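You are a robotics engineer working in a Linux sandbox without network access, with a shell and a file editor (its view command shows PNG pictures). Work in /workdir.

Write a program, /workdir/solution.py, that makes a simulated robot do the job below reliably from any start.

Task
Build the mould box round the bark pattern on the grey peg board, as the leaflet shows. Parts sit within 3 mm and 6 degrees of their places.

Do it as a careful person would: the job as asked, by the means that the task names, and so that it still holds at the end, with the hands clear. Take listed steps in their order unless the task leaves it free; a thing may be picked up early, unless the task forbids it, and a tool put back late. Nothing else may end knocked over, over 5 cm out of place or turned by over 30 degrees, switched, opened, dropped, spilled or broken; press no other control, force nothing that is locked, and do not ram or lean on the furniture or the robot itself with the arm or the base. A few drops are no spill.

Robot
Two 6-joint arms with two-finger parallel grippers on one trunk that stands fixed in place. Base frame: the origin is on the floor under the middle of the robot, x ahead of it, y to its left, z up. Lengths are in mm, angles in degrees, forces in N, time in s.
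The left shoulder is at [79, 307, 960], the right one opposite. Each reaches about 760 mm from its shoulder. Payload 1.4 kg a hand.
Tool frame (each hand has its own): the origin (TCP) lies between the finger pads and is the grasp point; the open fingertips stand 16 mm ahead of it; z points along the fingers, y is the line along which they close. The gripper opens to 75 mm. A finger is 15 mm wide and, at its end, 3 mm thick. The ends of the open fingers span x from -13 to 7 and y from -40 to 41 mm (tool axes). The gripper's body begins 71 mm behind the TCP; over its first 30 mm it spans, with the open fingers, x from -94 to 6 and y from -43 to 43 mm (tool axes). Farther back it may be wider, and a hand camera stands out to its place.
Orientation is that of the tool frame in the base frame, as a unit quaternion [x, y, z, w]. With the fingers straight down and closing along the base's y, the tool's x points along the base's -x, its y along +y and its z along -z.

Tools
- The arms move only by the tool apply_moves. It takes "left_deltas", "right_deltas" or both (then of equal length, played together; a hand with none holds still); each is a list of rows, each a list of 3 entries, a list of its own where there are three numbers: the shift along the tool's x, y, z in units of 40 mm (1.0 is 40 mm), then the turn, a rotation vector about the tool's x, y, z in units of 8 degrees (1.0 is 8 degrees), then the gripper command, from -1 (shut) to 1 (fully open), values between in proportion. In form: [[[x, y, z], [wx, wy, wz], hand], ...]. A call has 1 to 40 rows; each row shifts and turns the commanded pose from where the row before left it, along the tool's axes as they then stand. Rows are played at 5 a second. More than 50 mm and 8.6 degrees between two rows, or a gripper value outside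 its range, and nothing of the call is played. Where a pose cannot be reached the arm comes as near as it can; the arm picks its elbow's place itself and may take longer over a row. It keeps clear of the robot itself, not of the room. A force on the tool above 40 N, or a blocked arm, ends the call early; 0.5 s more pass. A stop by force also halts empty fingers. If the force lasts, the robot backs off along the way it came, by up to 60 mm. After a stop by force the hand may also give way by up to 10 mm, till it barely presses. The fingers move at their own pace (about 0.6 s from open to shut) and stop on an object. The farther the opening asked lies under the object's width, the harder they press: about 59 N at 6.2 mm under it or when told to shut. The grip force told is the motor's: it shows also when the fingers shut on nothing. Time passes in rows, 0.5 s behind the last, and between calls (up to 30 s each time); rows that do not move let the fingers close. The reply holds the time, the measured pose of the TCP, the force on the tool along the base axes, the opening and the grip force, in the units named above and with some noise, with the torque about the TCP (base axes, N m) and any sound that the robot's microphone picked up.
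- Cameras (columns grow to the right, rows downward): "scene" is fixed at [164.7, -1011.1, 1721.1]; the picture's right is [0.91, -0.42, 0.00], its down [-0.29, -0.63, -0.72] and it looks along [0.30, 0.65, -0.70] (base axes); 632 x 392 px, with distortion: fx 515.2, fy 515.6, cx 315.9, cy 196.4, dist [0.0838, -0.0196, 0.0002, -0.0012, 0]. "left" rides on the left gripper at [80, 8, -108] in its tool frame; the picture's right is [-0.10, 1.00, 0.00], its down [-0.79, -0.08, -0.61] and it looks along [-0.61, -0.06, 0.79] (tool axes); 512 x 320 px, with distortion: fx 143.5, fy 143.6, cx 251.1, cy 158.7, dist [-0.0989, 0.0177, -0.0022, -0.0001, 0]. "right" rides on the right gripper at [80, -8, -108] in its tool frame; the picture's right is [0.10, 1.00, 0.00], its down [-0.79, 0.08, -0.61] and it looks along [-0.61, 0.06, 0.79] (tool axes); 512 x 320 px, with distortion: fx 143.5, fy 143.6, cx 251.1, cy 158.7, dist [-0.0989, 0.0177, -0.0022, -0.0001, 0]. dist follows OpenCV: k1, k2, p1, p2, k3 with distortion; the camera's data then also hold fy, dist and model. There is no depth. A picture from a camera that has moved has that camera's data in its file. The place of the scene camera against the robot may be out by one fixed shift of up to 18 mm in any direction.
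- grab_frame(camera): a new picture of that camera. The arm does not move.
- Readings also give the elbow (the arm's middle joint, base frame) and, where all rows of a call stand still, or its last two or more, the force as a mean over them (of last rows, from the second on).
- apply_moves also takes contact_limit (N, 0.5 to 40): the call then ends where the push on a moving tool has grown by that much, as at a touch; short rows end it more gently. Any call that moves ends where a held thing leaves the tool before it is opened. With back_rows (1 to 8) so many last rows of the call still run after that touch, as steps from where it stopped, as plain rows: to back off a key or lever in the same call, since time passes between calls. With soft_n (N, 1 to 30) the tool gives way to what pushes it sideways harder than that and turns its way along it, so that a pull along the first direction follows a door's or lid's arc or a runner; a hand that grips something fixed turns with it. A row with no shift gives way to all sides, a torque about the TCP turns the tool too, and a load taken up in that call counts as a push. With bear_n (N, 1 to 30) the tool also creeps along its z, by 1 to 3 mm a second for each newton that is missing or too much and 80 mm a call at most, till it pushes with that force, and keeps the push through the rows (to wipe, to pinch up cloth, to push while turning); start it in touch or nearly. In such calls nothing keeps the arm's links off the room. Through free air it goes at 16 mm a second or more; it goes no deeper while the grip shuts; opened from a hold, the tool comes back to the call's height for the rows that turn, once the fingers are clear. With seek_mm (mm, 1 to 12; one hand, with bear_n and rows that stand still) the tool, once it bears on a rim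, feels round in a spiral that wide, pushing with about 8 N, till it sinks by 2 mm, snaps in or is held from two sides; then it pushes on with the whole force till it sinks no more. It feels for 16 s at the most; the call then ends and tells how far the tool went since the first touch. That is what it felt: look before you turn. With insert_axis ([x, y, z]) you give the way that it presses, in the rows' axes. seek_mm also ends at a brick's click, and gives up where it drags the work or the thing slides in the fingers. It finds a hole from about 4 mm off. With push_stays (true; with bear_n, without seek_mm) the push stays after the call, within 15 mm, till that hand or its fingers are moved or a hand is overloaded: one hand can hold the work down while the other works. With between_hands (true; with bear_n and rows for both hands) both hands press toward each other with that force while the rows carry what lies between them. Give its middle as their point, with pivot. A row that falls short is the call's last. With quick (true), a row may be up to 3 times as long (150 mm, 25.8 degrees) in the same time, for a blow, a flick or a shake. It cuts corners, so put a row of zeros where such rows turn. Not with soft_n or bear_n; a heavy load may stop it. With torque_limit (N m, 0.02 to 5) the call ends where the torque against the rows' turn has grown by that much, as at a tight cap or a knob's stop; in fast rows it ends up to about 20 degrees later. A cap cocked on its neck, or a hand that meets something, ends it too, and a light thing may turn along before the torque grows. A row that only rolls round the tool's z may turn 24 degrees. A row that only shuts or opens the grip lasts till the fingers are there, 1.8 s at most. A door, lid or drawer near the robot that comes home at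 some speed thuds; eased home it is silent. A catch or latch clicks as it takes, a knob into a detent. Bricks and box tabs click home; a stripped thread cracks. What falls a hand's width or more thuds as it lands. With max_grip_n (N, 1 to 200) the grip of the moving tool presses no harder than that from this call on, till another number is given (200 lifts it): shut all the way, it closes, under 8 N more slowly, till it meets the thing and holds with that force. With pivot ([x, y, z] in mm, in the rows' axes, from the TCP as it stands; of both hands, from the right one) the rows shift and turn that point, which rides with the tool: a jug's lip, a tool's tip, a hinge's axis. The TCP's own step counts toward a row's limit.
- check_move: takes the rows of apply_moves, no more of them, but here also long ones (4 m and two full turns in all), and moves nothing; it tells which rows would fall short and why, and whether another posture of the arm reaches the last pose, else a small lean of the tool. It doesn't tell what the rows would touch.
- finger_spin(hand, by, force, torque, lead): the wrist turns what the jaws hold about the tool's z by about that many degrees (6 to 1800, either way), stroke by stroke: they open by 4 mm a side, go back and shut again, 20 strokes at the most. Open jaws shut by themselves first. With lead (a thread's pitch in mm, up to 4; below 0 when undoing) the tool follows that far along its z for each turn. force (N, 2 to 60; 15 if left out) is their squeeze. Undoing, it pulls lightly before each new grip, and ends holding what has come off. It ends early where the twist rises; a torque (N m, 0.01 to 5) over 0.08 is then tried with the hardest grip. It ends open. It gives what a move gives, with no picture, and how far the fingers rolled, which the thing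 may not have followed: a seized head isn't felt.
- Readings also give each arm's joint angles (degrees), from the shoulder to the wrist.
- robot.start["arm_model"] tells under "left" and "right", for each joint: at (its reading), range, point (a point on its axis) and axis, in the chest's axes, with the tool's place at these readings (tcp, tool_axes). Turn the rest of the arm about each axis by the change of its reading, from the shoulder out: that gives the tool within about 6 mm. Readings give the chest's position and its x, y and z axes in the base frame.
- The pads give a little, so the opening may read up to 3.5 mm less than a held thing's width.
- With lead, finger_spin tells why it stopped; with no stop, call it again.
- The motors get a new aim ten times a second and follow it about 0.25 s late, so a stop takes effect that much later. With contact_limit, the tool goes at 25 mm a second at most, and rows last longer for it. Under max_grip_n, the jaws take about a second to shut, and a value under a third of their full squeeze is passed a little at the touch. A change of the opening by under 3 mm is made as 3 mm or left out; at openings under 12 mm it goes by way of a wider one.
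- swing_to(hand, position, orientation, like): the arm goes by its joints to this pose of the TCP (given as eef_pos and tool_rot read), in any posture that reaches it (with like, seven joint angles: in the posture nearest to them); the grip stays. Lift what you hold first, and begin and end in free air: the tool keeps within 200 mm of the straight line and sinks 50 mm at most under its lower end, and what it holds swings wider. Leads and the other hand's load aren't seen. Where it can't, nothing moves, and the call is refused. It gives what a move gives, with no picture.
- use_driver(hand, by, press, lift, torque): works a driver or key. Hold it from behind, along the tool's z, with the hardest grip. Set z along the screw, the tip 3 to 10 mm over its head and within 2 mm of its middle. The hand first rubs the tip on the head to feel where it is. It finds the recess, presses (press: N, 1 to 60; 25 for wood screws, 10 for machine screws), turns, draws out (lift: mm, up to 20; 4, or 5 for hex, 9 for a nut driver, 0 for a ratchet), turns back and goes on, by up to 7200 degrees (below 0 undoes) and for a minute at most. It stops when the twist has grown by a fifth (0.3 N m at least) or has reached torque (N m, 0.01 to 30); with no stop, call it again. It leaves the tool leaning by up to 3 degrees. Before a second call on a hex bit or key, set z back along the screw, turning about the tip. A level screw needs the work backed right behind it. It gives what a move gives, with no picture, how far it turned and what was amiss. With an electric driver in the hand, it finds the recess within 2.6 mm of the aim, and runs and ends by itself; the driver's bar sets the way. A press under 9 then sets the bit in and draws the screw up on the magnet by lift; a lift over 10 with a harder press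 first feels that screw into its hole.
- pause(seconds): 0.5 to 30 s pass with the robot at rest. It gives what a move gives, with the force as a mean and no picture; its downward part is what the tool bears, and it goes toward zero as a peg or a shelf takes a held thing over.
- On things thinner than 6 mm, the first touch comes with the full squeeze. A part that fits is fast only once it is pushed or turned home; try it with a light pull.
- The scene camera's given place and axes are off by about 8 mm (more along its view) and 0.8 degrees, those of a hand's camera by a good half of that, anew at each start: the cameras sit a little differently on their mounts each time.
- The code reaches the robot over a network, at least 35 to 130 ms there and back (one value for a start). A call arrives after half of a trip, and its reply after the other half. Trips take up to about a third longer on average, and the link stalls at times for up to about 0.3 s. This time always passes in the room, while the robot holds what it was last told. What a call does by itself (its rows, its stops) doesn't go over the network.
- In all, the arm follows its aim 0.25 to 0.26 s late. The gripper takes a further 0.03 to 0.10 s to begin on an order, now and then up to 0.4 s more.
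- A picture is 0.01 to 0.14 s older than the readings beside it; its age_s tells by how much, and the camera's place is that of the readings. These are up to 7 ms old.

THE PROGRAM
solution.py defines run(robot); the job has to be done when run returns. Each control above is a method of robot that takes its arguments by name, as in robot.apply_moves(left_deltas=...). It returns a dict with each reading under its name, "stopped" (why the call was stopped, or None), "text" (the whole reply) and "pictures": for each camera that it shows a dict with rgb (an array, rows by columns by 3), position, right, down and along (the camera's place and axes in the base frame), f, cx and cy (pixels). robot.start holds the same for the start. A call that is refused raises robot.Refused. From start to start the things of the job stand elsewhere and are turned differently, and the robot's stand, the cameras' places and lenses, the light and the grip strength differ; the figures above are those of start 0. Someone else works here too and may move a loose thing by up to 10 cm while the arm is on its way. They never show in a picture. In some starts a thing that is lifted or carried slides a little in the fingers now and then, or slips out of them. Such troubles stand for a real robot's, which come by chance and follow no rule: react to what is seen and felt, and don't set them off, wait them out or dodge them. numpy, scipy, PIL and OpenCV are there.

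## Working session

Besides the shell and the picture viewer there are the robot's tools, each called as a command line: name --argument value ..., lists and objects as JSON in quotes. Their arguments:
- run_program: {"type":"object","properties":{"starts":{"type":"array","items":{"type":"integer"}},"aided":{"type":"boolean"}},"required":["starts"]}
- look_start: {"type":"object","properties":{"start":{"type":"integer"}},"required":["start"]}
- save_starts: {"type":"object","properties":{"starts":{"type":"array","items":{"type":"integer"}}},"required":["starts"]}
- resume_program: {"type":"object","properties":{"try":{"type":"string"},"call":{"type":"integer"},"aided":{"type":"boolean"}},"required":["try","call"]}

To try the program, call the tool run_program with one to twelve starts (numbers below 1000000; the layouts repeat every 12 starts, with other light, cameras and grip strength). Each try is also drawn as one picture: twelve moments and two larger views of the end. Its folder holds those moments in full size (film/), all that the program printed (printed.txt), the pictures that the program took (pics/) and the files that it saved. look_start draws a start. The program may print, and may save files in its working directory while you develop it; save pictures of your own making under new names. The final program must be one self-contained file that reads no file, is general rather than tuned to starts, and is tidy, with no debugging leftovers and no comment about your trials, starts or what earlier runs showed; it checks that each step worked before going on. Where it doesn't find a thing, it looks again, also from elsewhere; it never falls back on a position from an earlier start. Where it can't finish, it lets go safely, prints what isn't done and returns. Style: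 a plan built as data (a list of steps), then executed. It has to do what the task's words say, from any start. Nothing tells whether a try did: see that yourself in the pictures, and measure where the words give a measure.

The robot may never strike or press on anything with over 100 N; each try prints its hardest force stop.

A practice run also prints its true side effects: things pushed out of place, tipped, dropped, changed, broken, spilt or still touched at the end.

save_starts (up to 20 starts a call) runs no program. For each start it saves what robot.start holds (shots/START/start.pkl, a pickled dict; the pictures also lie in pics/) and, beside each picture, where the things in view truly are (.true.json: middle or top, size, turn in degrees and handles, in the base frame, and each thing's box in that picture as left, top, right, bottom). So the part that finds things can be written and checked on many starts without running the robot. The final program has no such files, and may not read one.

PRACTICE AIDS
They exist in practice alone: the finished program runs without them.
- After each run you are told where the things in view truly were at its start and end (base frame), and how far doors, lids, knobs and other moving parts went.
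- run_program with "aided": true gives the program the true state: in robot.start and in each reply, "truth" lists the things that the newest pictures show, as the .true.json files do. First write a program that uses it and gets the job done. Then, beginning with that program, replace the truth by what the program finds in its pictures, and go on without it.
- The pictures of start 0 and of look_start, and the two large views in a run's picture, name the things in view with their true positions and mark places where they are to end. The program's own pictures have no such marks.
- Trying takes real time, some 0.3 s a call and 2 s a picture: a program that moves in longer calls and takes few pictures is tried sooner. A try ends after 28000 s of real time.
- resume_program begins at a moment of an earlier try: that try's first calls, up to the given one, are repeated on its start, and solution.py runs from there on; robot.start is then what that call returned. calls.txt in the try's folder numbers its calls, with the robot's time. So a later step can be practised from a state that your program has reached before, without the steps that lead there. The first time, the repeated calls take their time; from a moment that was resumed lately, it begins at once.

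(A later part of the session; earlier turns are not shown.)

run_program --starts '[84,85,86,87,88,89,90,91,92,93,94,95]' --aided true

```text
start 84: the program ran to its end; ended at 1051 s after 655 calls; force stops 0; side effects: none; picture: runs/027_start84/film.png
truly, at the start (base frame, mm): peg board middle [482.0, -165.0, 762.0], turned 96.0 degrees; corner post middle [685.0, -340.0, 773.0], turned -38.0 degrees; corner post middle [657.0, -135.0, 773.0], turned -63.0 degrees; corner post middle [764.0, -420.0, 773.0], turned 170.0 degrees; corner post middle [414.0, -518.0, 773.0], turned -83.0 degrees; long mould wall middle [561.0, 221.0, 777.0], turned -2.0 degrees; notched mould wall middle [559.0, 171.0, 777.0], turned -2.0 degrees; long mould wall middle [558.0, 121.0, 777.0], turned -2.0 degrees; notched mould wall middle [556.0, 71.0, 777.0], turned -2.0 degrees; bark pattern middle [410.0, 51.0, 749.0], turned 124.0 degrees; wooden bridge middle [397.0, -391.0, 750.0], turned 78.0 degrees; sprue pin middle [698.0, -235.0, 774.0], turned 170.0 degrees; vent pin middle [501.0, -403.0, 779.0], turned -109.0 degrees; silicone beaker middle [465.0, 440.0, 918.0], turned -90.0 degrees; air filter middle [465.0, 365.0, 896.0], turned -90.0 degrees; blue pump valve middle [555.0, 380.0, 905.0], turned -90.0 degrees
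truly, at the end (base frame, mm): peg board middle [482.0, -165.0, 762.0], turned 96.0 degrees; corner post middle [440.0, -239.0, 795.0], turned 7.0 degrees; corner post middle [539.0, -229.0, 795.0], turned 96.0 degrees; corner post middle [524.0, -90.0, 795.0], turned -174.0 degrees; corner post middle [424.0, -100.0, 795.0], turned -83.0 degrees; long mould wall middle [561.0, 221.0, 777.0], turned -2.0 degrees; notched mould wall middle [559.0, 171.0, 777.0], turned -2.0 degrees; long mould wall middle [558.0, 121.0, 777.0], turned -2.0 degrees; notched mould wall middle [473.0, -95.0, 793.0], turned 6.0 degrees; bark pattern middle [482.0, -165.0, 771.0], turned 96.0 degrees; wooden bridge middle [397.0, -391.0, 750.0], turned 78.0 degrees; sprue pin middle [698.0, -235.0, 774.0], turned 170.0 degrees; vent pin middle [501.0, -403.0, 779.0], turned -109.0 degrees; air filter middle [465.0, 365.0, 896.0], turned -90.0 degrees; silicone beaker middle [465.0, 440.0, 918.0], turned -90.0 degrees; blue pump valve middle [555.0, 380.0, 905.0], turned -90.0 degrees
Setback: the right arm stopped in row 8 (right hand): the held thing left the tool; the commanded pose is now the measured one.
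Setback: no hand can take the notched wall as it seems to lie.
Stopping: no hand has a way to go on.
Not done: slide the notched walls into the grooves; slide the long walls into the grooves; lay the bridge in the notches; put the sprue pin in the red hole; put the vent pin in the yellow hole; check the box from three sides.

start 85: the program ran to its end; ended at 1199 s after 821 calls; force stops 0; side effects: none; picture: runs/027_start85/film.png
truly, at the start (base frame, mm): peg board middle [389.0, -177.0, 762.0], turned -16.0 degrees; corner post middle [487.0, -411.0, 773.0], turned 166.0 degrees; corner post middle [584.0, -526.0, 773.0], turned -52.0 degrees; corner post middle [626.0, -71.0, 773.0], turned 148.0 degrees; corner post middle [628.0, -299.0, 773.0], turned -12.0 degrees; long mould wall middle [545.0, 205.0, 777.0], turned 5.0 degrees; notched mould wall middle [550.0, 155.0, 777.0], turned 5.0 degrees; long mould wall middle [554.0, 105.0, 777.0], turned 5.0 degrees; notched mould wall middle [559.0, 55.0, 777.0], turned 5.0 degrees; bark pattern middle [362.0, 95.0, 749.0], turned 1.0 degrees; wooden bridge middle [308.0, -470.0, 750.0], turned -100.0 degrees; sprue pin middle [384.0, -519.0, 774.0], turned 142.0 degrees; vent pin middle [381.0, -416.0, 779.0], turned -85.0 degrees; silicone beaker middle [365.0, 440.0, 918.0], turned -90.0 degrees; air filter middle [365.0, 365.0, 896.0], turned -90.0 degrees; blue pump valve middle [455.0, 380.0, 905.0], turned -90.0 degrees
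truly, at the end (base frame, mm): peg board middle [389.0, -176.0, 762.0], turned -16.0 degrees; corner post middle [336.0, -109.0, 795.0], turned -106.0 degrees; corner post middle [308.0, -205.0, 795.0], turned -16.0 degrees; corner post middle [470.0, -148.0, 795.0], turned 164.0 degrees; corner post middle [443.0, -244.0, 795.0], turned 74.0 degrees; long mould wall middle [404.0, -129.0, 793.0], turned -16.0 degrees; notched mould wall middle [457.0, -196.0, 793.0], turned 74.0 degrees; long mould wall middle [376.0, -225.0, 793.0], turned -16.0 degrees; notched mould wall middle [323.0, -158.0, 793.0], turned -106.0 degrees; bark pattern middle [390.0, -177.0, 771.0], turned -16.0 degrees; wooden bridge middle [390.0, -177.0, 820.0], turned -16.0 degrees; sprue pin middle [368.0, -172.0, 814.0], turned 174.0 degrees; vent pin middle [412.0, -184.0, 814.0], turned -37.0 degrees; air filter middle [365.0, 365.0, 896.0], turned -90.0 degrees; silicone beaker middle [365.0, 440.0, 918.0], turned -90.0 degrees; blue pump valve middle [455.0, 380.0, 905.0], turned -90.0 degrees
Setback: no hand can take the notched wall as it seems to lie.
Setback: the long wall is not where it was.
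Setback: the long wall is not where it was.
Setback: the long wall is not where it was.
Setback: the long wall has slid in the fingers.
The mould box is built.

start 86: the program ran to its end; ended at 928 s after 617 calls; force stops 0; side effects: none; picture: runs/027_start86/film.png
truly, at the start (base frame, mm): peg board middle [523.0, 39.0, 762.0], turned 176.0 degrees; corner post middle [565.0, -116.0, 773.0], turned 34.0 degrees; corner post middle [438.0, -215.0, 773.0], turned 77.0 degrees; corner post middle [432.0, -270.0, 773.0], turned 6.0 degrees; corner post middle [686.0, -115.0, 773.0], turned -30.0 degrees; long mould wall middle [628.0, 363.0, 777.0], turned -24.0 degrees; notched mould wall middle [607.0, 317.0, 777.0], turned -24.0 degrees; long mould wall middle [586.0, 272.0, 777.0], turned -24.0 degrees; notched mould wall middle [566.0, 226.0, 777.0], turned -24.0 degrees; bark pattern middle [401.0, 202.0, 749.0], turned -30.0 degrees; wooden bridge middle [354.0, -262.0, 750.0], turned 67.0 degrees; sprue pin middle [693.0, -214.0, 774.0], turned 131.0 degrees; vent pin middle [550.0, -252.0, 779.0], turned -79.0 degrees; silicone beaker middle [416.0, 640.0, 918.0], turned -90.0 degrees; small slotted disc middle [436.0, -515.0, 752.0], turned -73.0 degrees; large slotted disc middle [441.0, -645.0, 752.0], turned -90.0 degrees
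truly, at the end (base frame, mm): peg board middle [488.0, 59.0, 762.0], turned -170.0 degrees; corner post middle [428.0, -2.0, 795.0], turned 11.0 degrees; corner post middle [549.0, 121.0, 795.0], turned -169.0 degrees; corner post middle [566.0, 22.0, 795.0], turned 99.0 degrees; corner post middle [411.0, 96.0, 795.0], turned -80.0 degrees; long mould wall middle [628.0, 363.0, 777.0], turned -24.0 degrees; notched mould wall middle [607.0, 317.0, 777.0], turned -24.0 degrees; long mould wall middle [586.0, 272.0, 777.0], turned -24.0 degrees; notched mould wall middle [420.0, 46.0, 793.0], turned -80.0 degrees; bark pattern middle [489.0, 60.0, 771.0], turned 10.0 degrees; wooden bridge middle [354.0, -262.0, 750.0], turned 67.0 degrees; sprue pin middle [693.0, -214.0, 774.0], turned 131.0 degrees; vent pin middle [550.0, -252.0, 779.0], turned -79.0 degrees; air filter middle [416.0, 565.0, 896.0], turned -90.0 degrees; silicone beaker middle [416.0, 640.0, 918.0], turned -90.0 degrees; small slotted disc middle [436.0, -515.0, 752.0], turned -73.0 degrees
Setback: no hand can take the notched wall as it seems to lie.
Stopping: no hand has a way to go on.
Not done: slide the notched walls into the grooves; slide the long walls into the grooves; lay the bridge in the notches; put the sprue pin in the red hole; put the vent pin in the yellow hole; check the box from three sides.

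start 87: the program ran to its end; ended at 1022 s after 720 calls; force stops 0; side effects: none; picture: runs/027_start87/film.png
truly, at the start (base frame, mm): peg board middle [496.0, -110.0, 762.0], turned -89.0 degrees; corner post middle [621.0, -148.0, 773.0], turned 70.0 degrees; corner post middle [581.0, -403.0, 773.0], turned -100.0 degrees; corner post middle [337.0, -133.0, 773.0], turned 45.0 degrees; corner post middle [641.0, -213.0, 773.0], turned -37.0 degrees; long mould wall middle [538.0, 222.0, 777.0], turned 1.0 degrees; notched mould wall middle [539.0, 172.0, 777.0], turned 1.0 degrees; long mould wall middle [539.0, 122.0, 777.0], turned 1.0 degrees; notched mould wall middle [540.0, 72.0, 777.0], turned 1.0 degrees; bark pattern middle [421.0, 227.0, 749.0], turned 175.0 degrees; wooden bridge middle [619.0, -276.0, 750.0], turned 171.0 degrees; sprue pin middle [675.0, -26.0, 774.0], turned 11.0 degrees; vent pin middle [431.0, -340.0, 779.0], turned -95.0 degrees; air filter middle [415.0, 415.0, 896.0], turned -90.0 degrees; silicone beaker middle [415.0, 490.0, 918.0], turned -90.0 degrees; blue pump valve middle [505.0, 430.0, 905.0], turned -90.0 degrees
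truly, at the end (base frame, mm): peg board middle [496.0, -110.0, 762.0], turned -89.0 degrees; corner post middle [545.0, -39.0, 795.0], turned -178.0 degrees; corner post middle [445.0, -41.0, 795.0], turned -89.0 degrees; corner post middle [548.0, -179.0, 795.0], turned 91.0 degrees; corner post middle [447.0, -181.0, 795.0], turned 1.0 degrees; long mould wall middle [446.0, -112.0, 793.0], turned -89.0 degrees; notched mould wall middle [495.0, -40.0, 793.0], turned 1.0 degrees; long mould wall middle [547.0, -108.0, 793.0], turned 91.0 degrees; notched mould wall middle [498.0, -180.0, 793.0], turned 1.0 degrees; bark pattern middle [497.0, -110.0, 771.0], turned 91.0 degrees; wooden bridge middle [497.0, -111.0, 820.0], turned -89.0 degrees; sprue pin middle [497.0, -90.0, 814.0], turned -30.0 degrees; vent pin middle [498.0, -135.0, 814.0], turned -30.0 degrees; air filter middle [415.0, 415.0, 896.0], turned -90.0 degrees; silicone beaker middle [415.0, 490.0, 918.0], turned -90.0 degrees; blue pump valve middle [505.0, 430.0, 905.0], turned -90.0 degrees
Setback: no hand can take the notched wall as it seems to lie.
Setback: no hand can take the long wall as it seems to lie.
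The mould box is built.

start 88: the program ran to its end; ended at 1197 s after 862 calls; force stops 1, the hardest at 40 N; side effects: none; picture: runs/027_start88/film.png
truly, at the start (base frame, mm): peg board middle [627.0, 35.0, 762.0], turned 5.0 degrees; corner post middle [640.0, -259.0, 773.0], turned 49.0 degrees; corner post middle [467.0, -7.0, 773.0], turned 67.0 degrees; corner post middle [521.0, -331.0, 773.0], turned 121.0 degrees; corner post middle [752.0, -262.0, 773.0], turned -56.0 degrees; long mould wall middle [586.0, 332.0, 777.0], turned -25.0 degrees; notched mould wall middle [565.0, 287.0, 777.0], turned -25.0 degrees; long mould wall middle [544.0, 241.0, 777.0], turned -25.0 degrees; notched mould wall middle [523.0, 196.0, 777.0], turned -25.0 degrees; bark pattern middle [388.0, 286.0, 749.0], turned 76.0 degrees; wooden bridge middle [667.0, -92.0, 750.0], turned 178.0 degrees; sprue pin middle [553.0, -174.0, 774.0], turned -82.0 degrees; vent pin middle [416.0, -152.0, 779.0], turned -85.0 degrees; air filter middle [466.0, 565.0, 896.0], turned -90.0 degrees; silicone beaker middle [466.0, 640.0, 918.0], turned -90.0 degrees; small slotted disc middle [486.0, -515.0, 752.0], turned -73.0 degrees
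truly, at the end (base frame, mm): peg board middle [582.0, 54.0, 762.0], turned 39.0 degrees; corner post middle [559.0, -29.0, 795.0], turned 39.0 degrees; corner post middle [606.0, 136.0, 795.0], turned -142.0 degrees; corner post middle [668.0, 59.0, 795.0], turned 129.0 degrees; corner post middle [496.0, 49.0, 795.0], turned -52.0 degrees; long mould wall middle [587.0, 333.0, 777.0], turned -25.0 degrees; notched mould wall middle [528.0, 10.0, 793.0], turned -52.0 degrees; long mould wall middle [545.0, 242.0, 777.0], turned -25.0 degrees; notched mould wall middle [524.0, 197.0, 777.0], turned -25.0 degrees; bark pattern middle [583.0, 54.0, 771.0], turned 39.0 degrees; wooden bridge middle [667.0, -92.0, 750.0], turned 178.0 degrees; sprue pin middle [553.0, -174.0, 774.0], turned -82.0 degrees; vent pin middle [416.0, -152.0, 779.0], turned -85.0 degrees; air filter middle [466.0, 565.0, 896.0], turned -90.0 degrees; silicone beaker middle [466.0, 640.0, 918.0], turned -90.0 degrees; small slotted disc middle [486.0, -515.0, 752.0], turned -73.0 degrees
Setback: the right arm stopped in row 2 (right hand): the force on the tool passed its limit at 40 N (the readings are from after the stop); the commanded pose is now the measured one.
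Setback: the left arm is held back.
Setback: no hand can take the notched wall as it seems to lie.
Stopping: no hand has a way to go on.
Not done: slide the notched walls into the grooves; slide the long walls into the grooves; lay the bridge in the notches; put the sprue pin in the red hole; put the vent pin in the yellow hole; check the box from three sides.

start 89: the program ran to its end; ended at 981 s after 662 calls; force stops 0; side effects: none; picture: runs/027_start89/film.png
truly, at the start (base frame, mm): peg board middle [507.0, -82.0, 762.0], turned -84.0 degrees; corner post middle [365.0, -182.0, 773.0], turned 72.0 degrees; corner post middle [585.0, -497.0, 773.0], turned -87.0 degrees; corner post middle [694.0, -126.0, 773.0], turned 43.0 degrees; corner post middle [641.0, -315.0, 773.0], turned -87.0 degrees; long mould wall middle [544.0, 224.0, 777.0], turned -6.0 degrees; notched mould wall middle [539.0, 175.0, 777.0], turned -6.0 degrees; long mould wall middle [534.0, 125.0, 777.0], turned -6.0 degrees; notched mould wall middle [528.0, 75.0, 777.0], turned -6.0 degrees; bark pattern middle [389.0, 258.0, 749.0], turned 174.0 degrees; wooden bridge middle [497.0, -417.0, 750.0], turned -176.0 degrees; sprue pin middle [700.0, -269.0, 774.0], turned 179.0 degrees; vent pin middle [393.0, -331.0, 779.0], turned -118.0 degrees; air filter middle [415.0, 415.0, 896.0], turned -90.0 degrees; wall rack middle [536.0, 150.0, 750.0], turned -96.0 degrees; pin block middle [407.0, -304.0, 758.0], turned -118.0 degrees
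truly, at the end (base frame, mm): peg board middle [507.0, -82.0, 762.0], turned -84.0 degrees; corner post middle [549.0, -7.0, 795.0], turned -173.0 degrees; corner post middle [465.0, -157.0, 795.0], turned 7.0 degrees; corner post middle [564.0, -146.0, 795.0], turned 96.0 degrees; corner post middle [450.0, -17.0, 795.0], turned -84.0 degrees; long mould wall middle [457.0, -88.0, 793.0], turned -84.0 degrees; notched mould wall middle [500.0, -12.0, 793.0], turned 6.0 degrees; long mould wall middle [557.0, -77.0, 793.0], turned -84.0 degrees; notched mould wall middle [515.0, -151.0, 793.0], turned 6.0 degrees; bark pattern middle [507.0, -82.0, 771.0], turned 96.0 degrees; wooden bridge middle [508.0, -80.0, 820.0], turned -84.0 degrees; sprue pin middle [506.0, -58.0, 814.0], turned -103.0 degrees; vent pin middle [510.0, -103.0, 814.0], turned -121.0 degrees; air filter middle [415.0, 415.0, 896.0], turned -90.0 degrees; silicone beaker middle [415.0, 490.0, 918.0], turned -90.0 degrees; blue pump valve middle [505.0, 430.0, 905.0], turned -90.0 degrees
Setback: no hand can take the notched wall as it seems to lie.
Setback: no hand can take the long wall as it seems to lie.
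The mould box is built.

start 90: the program ran to its end; ended at 869 s after 595 calls; force stops 0; side effects: none; picture: runs/027_start90/film.png
truly, at the start (base frame, mm): peg board middle [576.0, -49.0, 762.0], turned -77.0 degrees; corner post middle [406.0, -212.0, 773.0], turned -150.0 degrees; corner post middle [670.0, -329.0, 773.0], turned -98.0 degrees; corner post middle [410.0, -130.0, 773.0], turned 157.0 degrees; corner post middle [686.0, -413.0, 773.0], turned -132.0 degrees; long mould wall middle [562.0, 268.0, 777.0], turned -9.0 degrees; notched mould wall middle [555.0, 218.0, 777.0], turned -9.0 degrees; long mould wall middle [547.0, 169.0, 777.0], turned -9.0 degrees; notched mould wall middle [540.0, 119.0, 777.0], turned -9.0 degrees; bark pattern middle [538.0, 347.0, 749.0], turned -8.0 degrees; wooden bridge middle [561.0, -431.0, 750.0], turned -8.0 degrees; sprue pin middle [587.0, -240.0, 774.0], turned 104.0 degrees; vent pin middle [490.0, -286.0, 779.0], turned -125.0 degrees; small slotted disc middle [486.0, -615.0, 752.0], turned -73.0 degrees; wall rack middle [551.0, 194.0, 750.0], turned -99.0 degrees; pin block middle [508.0, -262.0, 758.0], turned -125.0 degrees
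truly, at the end (base frame, mm): peg board middle [534.0, -46.0, 762.0], turned -57.0 degrees; corner post middle [538.0, 40.0, 795.0], turned -148.0 degrees; corner post middle [530.0, -132.0, 795.0], turned 33.0 degrees; corner post middle [614.0, -78.0, 795.0], turned 123.0 degrees; corner post middle [455.0, -14.0, 795.0], turned -57.0 degrees; long mould wall middle [562.0, 268.0, 777.0], turned -9.0 degrees; notched mould wall middle [496.0, 12.0, 793.0], turned 33.0 degrees; long mould wall middle [547.0, 169.0, 777.0], turned -9.0 degrees; notched mould wall middle [539.0, 120.0, 777.0], turned -9.0 degrees; bark pattern middle [535.0, -46.0, 771.0], turned -57.0 degrees; wooden bridge middle [561.0, -431.0, 750.0], turned -8.0 degrees; sprue pin middle [587.0, -240.0, 774.0], turned 104.0 degrees; vent pin middle [490.0, -286.0, 779.0], turned -125.0 degrees; air filter middle [465.0, 465.0, 896.0], turned -90.0 degrees; silicone beaker middle [466.0, 540.0, 918.0], turned -90.0 degrees; blue pump valve middle [555.0, 480.0, 905.0], turned -90.0 degrees
Setback: no hand can take the notched wall as it seems to lie.
Stopping: no hand has a way to go on.
Not done: slide the notched walls into the grooves; slide the long walls into the grooves; lay the bridge in the notches; put the sprue pin in the red hole; put the vent pin in the yellow hole; check the box from three sides.

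start 91: the program ran to its end; ended at 1022 s after 677 calls; force stops 0; side effects: none; picture: runs/027_start91/film.png
truly, at the start (base frame, mm): peg board middle [503.0, 24.0, 762.0], turned -92.0 degrees; corner post middle [527.0, -129.0, 773.0], turned 44.0 degrees; corner post middle [598.0, -372.0, 773.0], turned -171.0 degrees; corner post middle [636.0, -78.0, 773.0], turned -147.0 degrees; corner post middle [426.0, -120.0, 773.0], turned -38.0 degrees; long mould wall middle [581.0, 338.0, 777.0], turned -9.0 degrees; notched mould wall middle [573.0, 288.0, 777.0], turned -9.0 degrees; long mould wall middle [565.0, 239.0, 777.0], turned -9.0 degrees; notched mould wall middle [556.0, 190.0, 777.0], turned -9.0 degrees; bark pattern middle [428.0, 249.0, 749.0], turned 176.0 degrees; wooden bridge middle [532.0, -248.0, 750.0], turned 73.0 degrees; sprue pin middle [644.0, -131.0, 774.0], turned 131.0 degrees; vent pin middle [415.0, -281.0, 779.0], turned -96.0 degrees; air filter middle [416.0, 515.0, 896.0], turned -90.0 degrees; silicone beaker middle [416.0, 590.0, 918.0], turned -90.0 degrees; blue pump valve middle [506.0, 530.0, 905.0], turned -90.0 degrees
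truly, at the end (base frame, mm): peg board middle [503.0, 24.0, 762.0], turned -92.0 degrees; corner post middle [551.0, -47.0, 795.0], turned 88.0 degrees; corner post middle [555.0, 92.0, 795.0], turned 178.0 degrees; corner post middle [455.0, 95.0, 795.0], turned -92.0 degrees; corner post middle [451.0, -45.0, 795.0], turned -1.0 degrees; long mould wall middle [453.0, 26.0, 793.0], turned -92.0 degrees; notched mould wall middle [502.0, -46.0, 793.0], turned -2.0 degrees; long mould wall middle [553.0, 22.0, 793.0], turned -92.0 degrees; notched mould wall middle [506.0, 94.0, 793.0], turned -2.0 degrees; bark pattern middle [503.0, 24.0, 771.0], turned 88.0 degrees; wooden bridge middle [504.0, 26.0, 820.0], turned 88.0 degrees; sprue pin middle [504.0, 4.0, 814.0], turned 178.0 degrees; vent pin middle [505.0, 50.0, 814.0], turned -16.0 degrees; air filter middle [416.0, 515.0, 896.0], turned -90.0 degrees; silicone beaker middle [416.0, 590.0, 918.0], turned -90.0 degrees; blue pump valve middle [506.0, 530.0, 905.0], turned -90.0 degrees
Setback: no hand can take the notched wall as it seems to lie.
The mould box is built.

start 92: the program ran to its end; ended at 666 s after 429 calls; force stops 0; side effects: none; picture: runs/027_start92/film.png
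truly, at the start (base frame, mm): peg board middle [359.0, -168.0, 762.0], turned -80.0 degrees; corner post middle [553.0, -285.0, 773.0], turned 13.0 degrees; corner post middle [534.0, -459.0, 773.0], turned 117.0 degrees; corner post middle [546.0, -27.0, 773.0], turned 52.0 degrees; corner post middle [538.0, -351.0, 773.0], turned -141.0 degrees; long mould wall middle [536.0, 214.0, 777.0], turned -5.0 degrees; notched mould wall middle [531.0, 164.0, 777.0], turned -5.0 degrees; long mould wall middle [526.0, 114.0, 777.0], turned -5.0 degrees; notched mould wall middle [522.0, 64.0, 777.0], turned -5.0 degrees; bark pattern middle [525.0, -210.0, 749.0], turned -19.0 degrees; wooden bridge middle [305.0, -404.0, 750.0], turned 72.0 degrees; sprue pin middle [501.0, -515.0, 774.0], turned 86.0 degrees; vent pin middle [408.0, -454.0, 779.0], turned -81.0 degrees; air filter middle [365.0, 365.0, 896.0], turned -90.0 degrees; silicone beaker middle [365.0, 440.0, 918.0], turned -90.0 degrees; blue pump valve middle [455.0, 380.0, 905.0], turned -90.0 degrees
truly, at the end (base frame, mm): peg board middle [359.0, -168.0, 762.0], turned -80.0 degrees; corner post middle [396.0, -91.0, 795.0], turned -170.0 degrees; corner post middle [298.0, -108.0, 795.0], turned -80.0 degrees; corner post middle [420.0, -229.0, 795.0], turned 100.0 degrees; corner post middle [322.0, -245.0, 795.0], turned 10.0 degrees; long mould wall middle [536.0, 214.0, 777.0], turned -5.0 degrees; notched mould wall middle [531.0, 164.0, 777.0], turned -5.0 degrees; long mould wall middle [526.0, 114.0, 777.0], turned -5.0 degrees; notched mould wall middle [347.0, -100.0, 793.0], turned 10.0 degrees; bark pattern middle [359.0, -168.0, 771.0], turned 100.0 degrees; wooden bridge middle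 [305.0, -404.0, 750.0], turned 72.0 degrees; sprue pin middle [501.0, -515.0, 774.0], turned 86.0 degrees; vent pin middle [408.0, -454.0, 779.0], turned -81.0 degrees; air filter middle [365.0, 365.0, 896.0], turned -90.0 degrees; silicone beaker middle [365.0, 440.0, 918.0], turned -90.0 degrees; blue pump valve middle [455.0, 380.0, 905.0], turned -90.0 degrees
Setback: the post has slid in the fingers.
Setback: no hand can take the notched wall as it seems to lie.
Stopping: no hand has a way to go on.
Not done: slide the notched walls into the grooves; slide the long walls into the grooves; lay the bridge in the notches; put the sprue pin in the red hole; put the vent pin in the yellow hole; check the box from three sides.

start 93: the program ran to its end; ended at 966 s after 665 calls; force stops 0; side effects: none; picture: runs/027_start93/film.png
truly, at the start (base frame, mm): peg board middle [495.0, -148.0, 762.0], turned -27.0 degrees; corner post middle [364.0, -498.0, 773.0], turned 139.0 degrees; corner post middle [416.0, -557.0, 773.0], turned 21.0 degrees; corner post middle [300.0, -214.0, 773.0], turned -6.0 degrees; corner post middle [595.0, -338.0, 773.0], turned 169.0 degrees; long mould wall middle [589.0, 170.0, 777.0], turned -38.0 degrees; notched mould wall middle [558.0, 131.0, 777.0], turned -38.0 degrees; long mould wall middle [527.0, 92.0, 777.0], turned -38.0 degrees; notched mould wall middle [496.0, 53.0, 777.0], turned -38.0 degrees; bark pattern middle [338.0, 68.0, 749.0], turned -97.0 degrees; wooden bridge middle [287.0, -349.0, 750.0], turned 90.0 degrees; sprue pin middle [322.0, -153.0, 774.0], turned -129.0 degrees; vent pin middle [424.0, -402.0, 779.0], turned -87.0 degrees; silicone beaker middle [365.0,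 440.0, 918.0], turned -90.0 degrees; air filter middle [365.0, 365.0, 896.0], turned -90.0 degrees; blue pump valve middle [455.0, 380.0, 905.0], turned -90.0 degrees
truly, at the end (base frame, mm): peg board middle [495.0, -148.0, 762.0], turned -27.0 degrees; corner post middle [455.0, -72.0, 795.0], turned -117.0 degrees; corner post middle [535.0, -224.0, 795.0], turned 63.0 degrees; corner post middle [409.0, -161.0, 795.0], turned -27.0 degrees; corner post middle [580.0, -135.0, 795.0], turned 153.0 degrees; long mould wall middle [518.0, -104.0, 793.0], turned -27.0 degrees; notched mould wall middle [432.0, -116.0, 793.0], turned -117.0 degrees; long mould wall middle [473.0, -193.0, 793.0], turned -26.0 degrees; notched mould wall middle [557.0, -180.0, 793.0], turned -117.0 degrees; bark pattern middle [494.0, -148.0, 771.0], turned 154.0 degrees; wooden bridge middle [494.0, -148.0, 820.0], turned 153.0 degrees; sprue pin middle [514.0, -158.0, 814.0], turned 168.0 degrees; vent pin middle [473.0, -137.0, 814.0], turned -88.0 degrees; air filter middle [365.0, 365.0, 896.0], turned -90.0 degrees; silicone beaker middle [365.0, 440.0, 918.0], turned -90.0 degrees; blue pump valve middle [455.0, 380.0, 905.0], turned -90.0 degrees
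The mould box is built.

start 94: the program ran to its end; ended at 940 s after 685 calls; force stops 0; side effects: none; picture: runs/027_start94/film.png
truly, at the start (base frame, mm): peg board middle [406.0, -167.0, 762.0], turned -82.0 degrees; corner post middle [262.0, -196.0, 773.0], turned 47.0 degrees; corner post middle [405.0, -492.0, 773.0], turned 55.0 degrees; corner post middle [554.0, -187.0, 773.0], turned 57.0 degrees; corner post middle [549.0, -313.0, 773.0], turned 144.0 degrees; long mould wall middle [520.0, 146.0, 777.0], turned -4.0 degrees; notched mould wall middle [517.0, 96.0, 777.0], turned -4.0 degrees; long mould wall middle [514.0, 47.0, 777.0], turned -4.0 degrees; notched mould wall middle [511.0, -3.0, 777.0], turned -4.0 degrees; bark pattern middle [381.0, 18.0, 749.0], turned 39.0 degrees; wooden bridge middle [338.0, -438.0, 750.0], turned 85.0 degrees; sprue pin middle [537.0, -135.0, 774.0], turned 118.0 degrees; vent pin middle [501.0, -451.0, 779.0], turned -70.0 degrees; silicone beaker middle [365.0, 440.0, 918.0], turned -90.0 degrees; air filter middle [365.0, 365.0, 896.0], turned -90.0 degrees; blue pump valve middle [455.0, 380.0, 905.0], turned -90.0 degrees
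truly, at the end (base frame, mm): peg board middle [406.0, -167.0, 762.0], turned -82.0 degrees; corner post middle [367.0, -244.0, 795.0], turned 8.0 degrees; corner post middle [446.0, -91.0, 795.0], turned -172.0 degrees; corner post middle [466.0, -229.0, 795.0], turned 98.0 degrees; corner post middle [347.0, -106.0, 795.0], turned -82.0 degrees; long mould wall middle [357.0, -175.0, 793.0], turned -82.0 degrees; notched mould wall middle [396.0, -98.0, 793.0], turned 8.0 degrees; long mould wall middle [456.0, -161.0, 793.0], turned 98.0 degrees; notched mould wall middle [416.0, -236.0, 793.0], turned 8.0 degrees; bark pattern middle [406.0, -167.0, 771.0], turned 98.0 degrees; wooden bridge middle [407.0, -168.0, 820.0], turned -82.0 degrees; sprue pin middle [403.0, -147.0, 814.0], turned 180.0 degrees; vent pin middle [410.0, -192.0, 814.0], turned -58.0 degrees; air filter middle [365.0, 365.0, 896.0], turned -90.0 degrees; silicone beaker middle [365.0, 440.0, 918.0], turned -90.0 degrees; blue pump valve middle [455.0, 380.0, 905.0], turned -90.0 degrees
Setback: the pattern is not where it was.
Setback: the right arm stopped in row 4 (right hand): the held thing left the tool; the commanded pose is now the measured one.
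The mould box is built.

start 95: the program ran to its end; ended at 748 s after 491 calls; force stops 0; side effects: none; picture: runs/027_start95/film.png
truly, at the start (base frame, mm): peg board middle [468.0, -152.0, 762.0], turned -65.0 degrees; corner post middle [553.0, -344.0, 773.0], turned -100.0 degrees; corner post middle [612.0, -387.0, 773.0], turned -119.0 degrees; corner post middle [694.0, -491.0, 773.0], turned 154.0 degrees; corner post middle [644.0, -244.0, 773.0], turned -11.0 degrees; long mould wall middle [512.0, 176.0, 777.0], turned -1.0 degrees; notched mould wall middle [510.0, 126.0, 777.0], turned -1.0 degrees; long mould wall middle [509.0, 76.0, 777.0], turned -1.0 degrees; notched mould wall middle [508.0, 26.0, 777.0], turned -1.0 degrees; bark pattern middle [371.0, 185.0, 749.0], turned 170.0 degrees; wooden bridge middle [274.0, -85.0, 750.0], turned 76.0 degrees; sprue pin middle [322.0, -352.0, 774.0], turned 163.0 degrees; vent pin middle [483.0, -411.0, 779.0], turned -93.0 degrees; silicone beaker middle [365.0, 440.0, 918.0], turned -90.0 degrees; air filter middle [365.0, 365.0, 896.0], turned -90.0 degrees; blue pump valve middle [455.0, 380.0, 905.0], turned -90.0 degrees
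truly, at the end (base frame, mm): peg board middle [468.0, -152.0, 762.0], turned -65.0 degrees; corner post middle [543.0, -194.0, 795.0], turned 116.0 degrees; corner post middle [394.0, -110.0, 795.0], turned -65.0 degrees; corner post middle [484.0, -67.0, 795.0], turned -155.0 degrees; corner post middle [453.0, -237.0, 795.0], turned 25.0 degrees; long mould wall middle [512.0, 176.0, 777.0], turned -1.0 degrees; notched mould wall middle [510.0, 126.0, 777.0], turned -1.0 degrees; long mould wall middle [509.0, 76.0, 777.0], turned -1.0 degrees; notched mould wall middle [439.0, -88.0, 793.0], turned 25.0 degrees; bark pattern middle [469.0, -152.0, 771.0], turned 115.0 degrees; wooden bridge middle [274.0, -85.0, 750.0], turned 76.0 degrees; sprue pin middle [322.0, -352.0, 774.0], turned 163.0 degrees; vent pin middle [483.0, -411.0, 779.0], turned -93.0 degrees; air filter middle [365.0, 365.0, 896.0], turned -90.0 degrees; silicone beaker middle [365.0, 440.0, 918.0], turned -90.0 degrees; blue pump valve middle [455.0, 380.0, 905.0], turned -90.0 degrees
Setback: no hand can take the notched wall as it seems to lie.
Stopping: no hand has a way to go on.
Not done: slide the notched walls into the grooves; slide the long walls into the grooves; lay the bridge in the notches; put the sprue pin in the red hole; put the vent pin in the yellow hole; check the box from three sides.
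```

```bash
cd /workdir && for s in 86 95 85; do echo == $s; grep -n "ADOPT [nl]\|ADOPT rack\|PRINT\|PICK [nl]\| truth " runs/027_start$s/debug.txt | cut -c1-190 | head -22; done
```

```text
== 86
15:[62 73s] ADOPT longW1 [630.9 362.5 746.3] yaw -25 tilt 1
16:[62 73s] ADOPT notchedW3 [569.1 226.6 747.7] yaw -25 tilt 1
19:[62 73s] ADOPT notchedW4 [571.4 283.3 808.6] yaw -25 tilt 178
20:[62 73s] ADOPT rack5 [598.  292.1 739.6] yaw 65 tilt 0
51:[122 180s] ADOPT longW2 [627.7 308.9 744.5] yaw -25 tilt 0
52:[122 180s]       truth {'centre': [628.0, 363.0, 777.0], 'yaw': -24.0, 'tilt': 0} est centre [627.5 309.  775.5]
136:[287 428s] ADOPT longW2 [591.7 325.1 746.1] yaw -25 tilt 0
137:[287 428s]       truth {'centre': [628.0, 363.0, 777.0], 'yaw': -24.0, 'tilt': 0} est centre [591.7 325.  777.1]
140:[287 428s]       truth {'centre': [693.0, -214.0, 774.0], 'yaw': 131.0, 'tilt': 0} est centre [ 694.7 -218.   773.5]
179:[393 608s] ADOPT longW2 [560.8 334.4 800.8] yaw 87 tilt 90
180:[393 608s]       truth {'centre': [586.0, 272.0, 777.0], 'yaw': -24.0, 'tilt': 0} est centre [588.9 321.4 800.8]
233:[548 818s] ADOPT longW2 [613.1 307.3 801. ] yaw 3 tilt 90
234:[548 818s]       truth {'centre': [586.0, 272.0, 777.0], 'yaw': -24.0, 'tilt': 0} est centre [584.9 320.2 800.8]
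236:[548 818s] PICK notchedW3 left [567.9 225.8 747.1] yaw -25 tilt 1 pitch 25>25 tcp [ 0.  0. 34.] cost 2.3 -> [420.7  45.5 761.7] yaw -80 tilt 0 seat
260:[601 895s] ADOPT longW2 [613.4 307.  800.9] yaw 5 tilt 90
261:[601 895s]       truth {'centre': [586.0, 272.0, 777.0], 'yaw': -24.0, 'tilt': 0} est centre [585.2 319.9 800.6]
263:[601 895s] PRINT Setback: no hand can take the notched wall as it seems to lie.
268:[615 922s] ADOPT notchedW4 [569.9 279.4 808.6] yaw -25 tilt 180
269:[615 922s]       truth {'centre': [607.0, 317.0, 777.0], 'yaw': -24.0, 'tilt': 0} est centre [570.2 279.4 777.6]
270:[615 922s] PRINT Stopping: no hand has a way to go on.
271:[617 928s] PRINT Not done: slide the notched walls into the grooves; slide the long walls into the grooves; lay the bridge in the notches; put the sprue pin in the red hole; put the vent
== 95
15:[62 78s] ADOPT longW1 [510.6 179.9 746.5] yaw -1 tilt 2
16:[62 78s] ADOPT longW2 [525.3  31.8 742.5] yaw 4 tilt 2
18:[62 78s] ADOPT notchedW3 [489.9  75.4 806.5] yaw -2 tilt 180
19:[62 78s] ADOPT rack5 [510.5  97.9 738. ] yaw 89 tilt 0
50:[122 191s] ADOPT longW2 [492.3 126.3 743.3] yaw -2 tilt 1
51:[122 191s]       truth {'centre': [512.0, 176.0, 777.0], 'yaw': -1.0, 'tilt': 0} est centre [492.1 126.5 774.3]
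53:[122 191s] ADOPT notchedW4 [508.8  25.8 745. ] yaw -1 tilt 0
54:[122 191s]       truth {'centre': [508.0, 26.0, 777.0], 'yaw': -1.0, 'tilt': 0} est centre [508.8  25.8 776. ]
155:[431 648s] ADOPT longW2 [530.8 126.8 744.5] yaw -1 tilt 1
156:[431 648s]       truth {'centre': [512.0, 176.0, 777.0], 'yaw': -1.0, 'tilt': 0} est centre [530.6 126.5 775.5]
158:[431 648s] PICK notchedW4 right [509.3  25.7 744.1] yaw -1 tilt 0 pitch 30>30 tcp [ 0.  0. 34.] cost 2.7 -> [440.4 -90.1 759.3] yaw 25 tilt 0 seat
173:[472 713s] PRINT Setback: no hand can take the notched wall as it seems to lie.
178:[489 740s] ADOPT notchedW3 [489.8  76.4 806.1] yaw -1 tilt 180
179:[489 740s]       truth {'centre': [510.0, 126.0, 777.0], 'yaw': -1.0, 'tilt': 0} est centre [489.9  76.4 775.1]
180:[489 740s] PRINT Stopping: no hand has a way to go on.
181:[491 747s] PRINT Not done: slide the notched walls into the grooves; slide the long walls into the grooves; lay the bridge in the notches; put the sprue pin in the red hole; put the vent
== 85
15:[62 73s] ADOPT longW1 [545.5 206.4 745.7] yaw 5 tilt 1
16:[62 73s] ADOPT longW2 [ 627.8 -149.6  743.4] yaw -87 tilt 1
17:[62 73s] ADOPT notchedW3 [560.3  54.1 745.6] yaw 5 tilt 1
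19:[62 73s] ADOPT notchedW4 [536.  102.4 806.3] yaw 5 tilt 179
20:[62 73s] ADOPT rack5 [553.6 129.2 738.5] yaw -85 tilt 0
67:[158 248s] ADOPT longW2 [ 772.5 -287.3  733.6] yaw -175 tilt 15
68:[158 248s]       truth {'centre': [554.0, 105.0, 777.0], 'yaw': 5.0, 'tilt': 0} est centre [ 780.2 -289.9  763.5]
112:[272 423s] PICK notchedW3 left [560.8  54.1 745.3] yaw 5 tilt 0 pitch 30>30 tcp [ 0.  0. 34.] cost 3.0 -> [ 323.1 -159.   761.2] yaw -106 tilt 0 seat
161:[402 600s] ADOPT longW2 [612.9 110.9 744.8] yaw -173 tilt 1
162:[402 600s]       truth {'centre': [554.0, 105.0, 777.0], 'yaw': 5.0, 'tilt': 0} est centre [613.1 110.6 775.8]
164:[402 600s] PRINT Setback: no hand can take the notched wall as it seems to lie.
169:[414 630s] ADOPT notchedW4 [551.6 154.4 745.4] yaw 5 tilt 0
170:[414 630s]       truth {'centre': [550.0, 155.0, 777.0], 'yaw': 5.0, 'tilt': 0} est centre [551.5 154.4 776.4]
171:[414 630s] PICK notchedW4 left [551.6 154.4 745.4] yaw 5 tilt 0 pitch 20>20 tcp [-22.   0.  36.] cost 10.6 -> [400.    0.  739.4] yaw 0 tilt 0 stage
182:[444 668s] PICK notchedW4 right [399.6  -0.7 739.1] yaw -0 tilt 0 pitch 25>25 tcp [ 0.  0. 34.] cost 1.8 -> [ 457.8 -197.9  760.6] yaw 74 tilt 0 seat
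197:[485 725s] PICK longW2 left [613.  111.1 745. ] yaw -173 tilt 1 pitch 35>35 tcp [ 0.  0. 31.] cost 3.2 -> [ 404.8 -130.5  760.5] yaw 164 tilt 0 seat
205:[511 760s] PRINT Setback: the long wall is not where it was.
209:[522 777s] PRINT Setback: the long wall is not where it was.
213:[532 793s] PRINT Setback: the long wall is not where it was.
224:[556 831s] PICK longW2 right [350.4  -0.6 739.5] yaw 179 tilt 1 pitch 15>15 tcp [ 0.  0. 31.] cost 1.8 -> [ 376.8 -226.3  760.8] yaw 164 tilt 0 seat
232:[583 871s] PRINT Setback: the long wall has slid in the fingers.
239:[603 903s] PICK longW2 right [381.4   1.7 739.7] yaw 180 tilt 0 pitch 15>15 tcp [ 0.  0. 31.] cost 1.8 -> [ 376.8 -226.2  760.8] yaw 164 tilt 0 seat
```

```bash
cd /workdir && grep -n "BERTH\|board \[\|PRINT\|PICK\|!!\|STRAIN\|SEATED" runs/027_start88/debug.txt | cut -c1-200 | head -70
```

```text
52:[122 178s] BERTH [630.   36.6 736.9] yaw 5 tilt 0 -> [589.5  47.5 736.9] yaw 25 tilt 0
53:[122 178s] PICK board0 left [630.   36.6 736.9] yaw 5 tilt 0 pitch 25>25 tcp [-72.5  50.   42.4] cost 5.7 -> [589.5  47.5 736.9] yaw 25 tilt 0 stage
55:[126 212s]     board [630.1  36.7 736.8] yaw 5 tilt 0 tool [553.6  76.4 852.1] yaw -176 tilt 155 [([627.0, 35.0, 762.0], 5.0, 0)]
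57:[129 215s]     board [630.2  36.7 736.6] yaw 5 tilt 0 tool [554.4  78.9 818.5] yaw -175 tilt 155 [([627.0, 35.0, 762.0], 5.0, 0)]
62:[136 223s]     board [625.7  37.4 736.9] yaw 8 tilt 0 tool [548.8  77.7 777.4] yaw -171 tilt 153 [([623.0, 35.0, 762.0], 7.0, 0)]
65:[139 226s]     board [618.4  36.7 737. ] yaw 12 tilt 0 tool [538.5  70.7 777.5] yaw -167 tilt 153 [([615.0, 35.0, 762.0], 12.0, 0)]
68:[142 230s]     board [608.   38.5 737.1] yaw 17 tilt 0 tool [525.7  66.2 777.7] yaw -162 tilt 154 [([605.0, 37.0, 762.0], 17.0, 0)]
71:[145 233s]     board [596.5  41.1 737.1] yaw 21 tilt 0 tool [512.   62.3 777.8] yaw -158 tilt 155 [([593.0, 39.0, 762.0], 21.0, 0)]
74:[148 235s]     board [586.2  43.8 737. ] yaw 24 tilt 0 tool [501.   61.1 777.8] yaw -156 tilt 155 [([583.0, 42.0, 762.0], 23.0, 0)]
77:[151 238s]     board [584.9  45.4 737.3] yaw 23 tilt 0 tool [498.9  62.1 780.1] yaw -156 tilt 156 [([581.0, 43.0, 763.0], 24.0, 1)]
80:[154 240s]     board [583.9  45.5 736.8] yaw 24 tilt 0 tool [498.6  62.4 777.8] yaw -156 tilt 156 [([581.0, 43.0, 762.0], 24.0, 0)]
83:[157 243s]     board [584.1  45.5 736.8] yaw 24 tilt 0 tool [498.7  62.5 777.9] yaw -156 tilt 156 [([581.0, 43.0, 762.0], 24.0, 0)]
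86:[160 245s]     board [583.9  45.6 736.8] yaw 24 tilt 0 tool [498.6  62.5 778. ] yaw -156 tilt 156 [([581.0, 43.0, 762.0], 24.0, 0)]
89:[163 248s]     board [584.   45.6 736.8] yaw 24 tilt 0 tool [498.5  62.6 778. ] yaw -156 tilt 156 [([581.0, 43.0, 762.0], 24.0, 0)]
92:[166 250s]     board [584.1  45.6 736.7] yaw 24 tilt 0 tool [498.6  62.6 777.9] yaw -156 tilt 156 [([581.0, 43.0, 762.0], 24.0, 0)]
95:[169 253s]     board [584.   45.7 736.6] yaw 24 tilt 0 tool [498.5  62.7 777.9] yaw -156 tilt 156 [([581.0, 43.0, 762.0], 24.0, 0)]
97:[174 258s]     board [583.8  45.5 737. ] yaw 24 tilt 0 tool [499.9  63.7 849.1] yaw -156 tilt 156 [([581.0, 43.0, 762.0], 24.0, 0)]
116:[200 293s] PICK post10 right [470.3  -6.3 737.2] yaw 67 tilt 1 pitch 15>15 tcp [ 0.  0. 50.] cost 3.5 -> [ 410.  -359.7  737.3] yaw 142 tilt 1 stage
118:[204 318s]     board [583.5  45.1 737.2] yaw 24 tilt 0 tool [468.7  -7.3 848.4] yaw 157 tilt 164 [([581.0, 43.0, 762.0], 24.0, 0)]
120:[207 320s]     board [583.5  45.1 737.4] yaw 24 tilt 0 tool [466.   -7.  825.3] yaw 158 tilt 165 [([581.0, 43.0, 762.0], 24.0, 0)]
124:[214 328s]     board [583.5  45.1 737.5] yaw 24 tilt 0 tool [466.9  -8.4 809.7] yaw 159 tilt 165 [([581.0, 43.0, 762.0], 24.0, 0)]
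130:[232 353s]     board [583.6  45.2 737.6] yaw 24 tilt 0 tool [ 410.3 -357.7  828.9] yaw -128 tilt 164 [([581.0, 43.0, 762.0], 24.0, 0)]
131:[232 353s] PICK board0 right [583.6  45.2 737.6] yaw 24 tilt 0 pitch 25>25 tcp [-72.5 -50.   42.4] cost 4.1 -> [589.5  47.5 736.9] yaw 25 tilt 0 stage
133:[239 364s]     board [583.6  45.1 737.7] yaw 24 tilt 0 tool [536.2 -25.4 856.4] yaw -156 tilt 155 [([581.0, 43.0, 762.0], 24.0, 0)]
135:[242 367s]     board [583.6  45.1 737.8] yaw 24 tilt 0 tool [538.5 -32.2 818. ] yaw -157 tilt 155 [([581.0, 43.0, 762.0], 24.0, 0)]
140:[251 376s]     board [583.3  44.7 737.8] yaw 24 tilt 0 tool [535.1 -31.6 780.2] yaw -156 tilt 157 [([581.0, 43.0, 762.0], 24.0, 0)]
143:[254 379s]     board [583.5  44.8 737.7] yaw 24 tilt 0 tool [535.2 -31.4 780.2] yaw -156 tilt 157 [([581.0, 43.0, 762.0], 24.0, 0)]
146:[257 381s]     board [583.5  44.7 737.7] yaw 24 tilt 0 tool [535.2 -31.5 780.3] yaw -156 tilt 157 [([581.0, 43.0, 762.0], 24.0, 0)]
149:[260 384s]     board [583.4  44.6 737.7] yaw 23 tilt 0 tool [535.1 -31.5 780.2] yaw -156 tilt 157 [([581.0, 43.0, 762.0], 24.0, 0)]
152:[263 387s]     board [584.8  45.2 737.7] yaw 24 tilt 0 tool [537.5 -31.5 780.1] yaw -155 tilt 157 [([582.0, 44.0, 762.0], 24.0, 0)]
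155:[266 389s]     board [584.9  45.6 737.7] yaw 24 tilt 0 tool [537.5 -31.3 780.1] yaw -155 tilt 157 [([582.0, 44.0, 762.0], 24.0, 0)]
158:[269 392s]     board [585.5  46.  737.7] yaw 25 tilt 0 tool [538.3 -31.  780.1] yaw -155 tilt 156 [([583.0, 44.0, 762.0], 25.0, 0)]
161:[272 394s]     board [585.5  45.9 737.6] yaw 24 tilt 0 tool [538.4 -31.1 780. ] yaw -155 tilt 156 [([583.0, 44.0, 762.0], 25.0, 0)]
164:[275 396s]     board [585.6  45.9 737.6] yaw 24 tilt 0 tool [538.5 -31.  779.9] yaw -155 tilt 156 [([583.0, 44.0, 762.0], 25.0, 0)]
167:[278 399s]     board [585.6  45.8 737.6] yaw 24 tilt 0 tool [538.5 -31.2 779.9] yaw -155 tilt 156 [([583.0, 44.0, 762.0], 25.0, 0)]
170:[281 401s]     board [585.7  45.8 737.6] yaw 25 tilt 0 tool [538.6 -31.1 780. ] yaw -155 tilt 156 [([583.0, 44.0, 762.0], 25.0, 0)]
171:[282 403s]    !! stopped in row 2 (right hand): the force on the tool passed its limit at 40 N (the readings are from after the stop); the commanded pose is now the measured one []
172:[284 405s] PRINT Setback: the right arm stopped in row 2 (right hand): the force on the tool passed its limit at 40 N (the readings are from after the stop); the commanded pose is now the measured
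189:[310 440s] PICK pattern6 left [389.3 288.1 739.1] yaw 76 tilt 1 pitch 40>40 tcp [-10.3   0.   20.3] cost 5.2 -> [589.3  47.7 759.6] yaw 25 tilt 0 seat
198:[338 497s] PRINT Setback: the left arm is held back.
203:[354 523s]   settled [-1.   1.5 -2.5] rot [ 0.1  0.4 -0. ] STRAINED
206:[361 529s] BERTH [608.   57.  737.2] yaw 25 tilt 0 -> [586.7  51.3 737.2] yaw 38 tilt 0
207:[361 529s] PICK board0 left [608.   57.  737.2] yaw 25 tilt 0 pitch 20>20 tcp [-70.   52.1  42.6] cost 5.3 -> [586.7  51.3 737.2] yaw 38 tilt 0 stage
209:[368 564s]     board [607.9  57.  737.2] yaw 25 tilt 0 tool [514.7  76.9 853.4] yaw 116 tilt 161 [([605.0, 55.0, 762.0], 25.0, 0)]
211:[371 566s]     board [607.9  57.1 737.3] yaw 25 tilt 0 tool [521.1  73.8 816.2] yaw 115 tilt 160 [([605.0, 55.0, 762.0], 25.0, 0)]
216:[381 576s]     board [602.7  58.6 737.3] yaw 29 tilt 0 tool [515.4  70.8 778.1] yaw 120 tilt 160 [([600.0, 56.0, 762.0], 28.0, 0)]
219:[384 579s]     board [593.2  58.5 737.4] yaw 34 tilt 0 tool [505.1  61.9 778.3] yaw 125 tilt 160 [([590.0, 56.0, 762.0], 34.0, 0)]
222:[387 582s]     board [587.6  57.8 737.4] yaw 38 tilt 0 tool [499.5  55.9 778.2] yaw 129 tilt 161 [([585.0, 56.0, 762.0], 38.0, 0)]
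225:[390 584s]     board [585.2  55.8 737.4] yaw 39 tilt 0 tool [497.1  52.3 778.2] yaw 129 tilt 161 [([582.0, 54.0, 762.0], 39.0, 0)]
228:[393 586s]     board [585.1  55.9 737.4] yaw 39 tilt 0 tool [497.2  52.3 778.2] yaw 129 tilt 161 [([582.0, 54.0, 762.0], 39.0, 0)]
231:[396 589s]     board [585.1  56.  737.5] yaw 39 tilt 0 tool [497.   52.5 778.3] yaw 129 tilt 161 [([582.0, 54.0, 762.0], 39.0, 0)]
234:[399 591s]     board [585.1  56.  737.5] yaw 39 tilt 0 tool [497.1  52.5 778.6] yaw 129 tilt 161 [([582.0, 54.0, 762.0], 39.0, 0)]
237:[402 593s]     board [585.1  56.  737.6] yaw 39 tilt 0 tool [497.   52.6 778.4] yaw 129 tilt 161 [([582.0, 54.0, 762.0], 39.0, 0)]
240:[405 596s]     board [585.1  56.1 737.6] yaw 39 tilt 0 tool [497.1  52.6 778.3] yaw 129 tilt 161 [([582.0, 54.0, 762.0], 39.0, 0)]
243:[408 598s]     board [585.1  56.  737.6] yaw 39 tilt 0 tool [497.2  52.5 778.5] yaw 128 tilt 161 [([582.0, 54.0, 762.0], 39.0, 0)]
246:[411 600s]     board [585.   56.1 737.6] yaw 39 tilt 0 tool [497.   52.6 778.5] yaw 129 tilt 161 [([582.0, 54.0, 762.0], 39.0, 0)]
249:[414 603s]     board [585.   55.9 737.7] yaw 39 tilt 0 tool [497.1  52.4 778.4] yaw 129 tilt 161 [([582.0, 54.0, 762.0], 39.0, 0)]
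251:[419 608s]     board [585.1  55.8 737.8] yaw 39 tilt 0 tool [498.1  51.5 855.9] yaw 129 tilt 161 [([582.0, 54.0, 762.0], 39.0, 0)]
252:[419 608s]   SEATED pattern6 [ 0.2 -0.5  1.1 -0.8 -0.7  0.3]
253:[419 608s] PICK post11 right [ 643.8 -258.7  737.6] yaw 49 tilt 0 pitch 35>35 tcp [ 0.  0. 36.] cost 3.1 -> [561.9 -27.  759.8] yaw 39 tilt 0 seat
282:[526 740s]   SEATED post11 [ 0.1 -0.2  0.8 -0.   0.5 -0.6]
283:[526 740s] PICK post10 right [ 411.3 -358.3  738.3] yaw 142 tilt 0 pitch 55>55 tcp [ 9.  -0.  62.3] cost 9.5 -> [608.3 138.2 759.9] yaw -141 tilt 0 seat
300:[583 825s]   SEATED post10 [-0.8 -0.3  0.8 -0.5 -0.5 -0.6]
301:[583 825s] PICK post12 right [ 755.8 -261.3  738.5] yaw -55 tilt 0 pitch 60>60 tcp [ 0.  -9.5 61.5] cost 11.6 -> [499.1  51.1 759.8] yaw -51 tilt 0 seat
314:[640 898s]   SEATED post12 [ 0.7 -0.   0.9 -0.4  0.  -0.4]
315:[640 898s] PICK post9 right [ 524.8 -330.7  738.5] yaw 121 tilt 0 pitch 15>15 tcp [ 0.  0. 36.] cost 16.5 -> [400.  20. 738.] yaw 120 tilt 0 stage
326:[675 944s] PICK post9 left [398.8  19.3 738.9] yaw 120 tilt 1 pitch 49>50 tcp [ 8.4 -0.  63.1] cost 9.7 -> [671.1  60.1 760. ] yaw 129 tilt 0 seat
339:[724 1008s]   SEATED post9 [ 0.3 -0.   0.6  0.1 -0.1 -0.2]
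340:[724 1008s] PICK notchedW3 left [569.3 292.1 745.4] yaw -25 tilt 3 pitch 30>30 tcp [ 0.  0. 45.] cost 3.2 -> [530.7  11.6 760.1] yaw -51 tilt 0 seat
381:[848 1162s]   SEATED notchedW3 [ 0.2  0.2  1.4  0.1 -0.1 -0.4]
```

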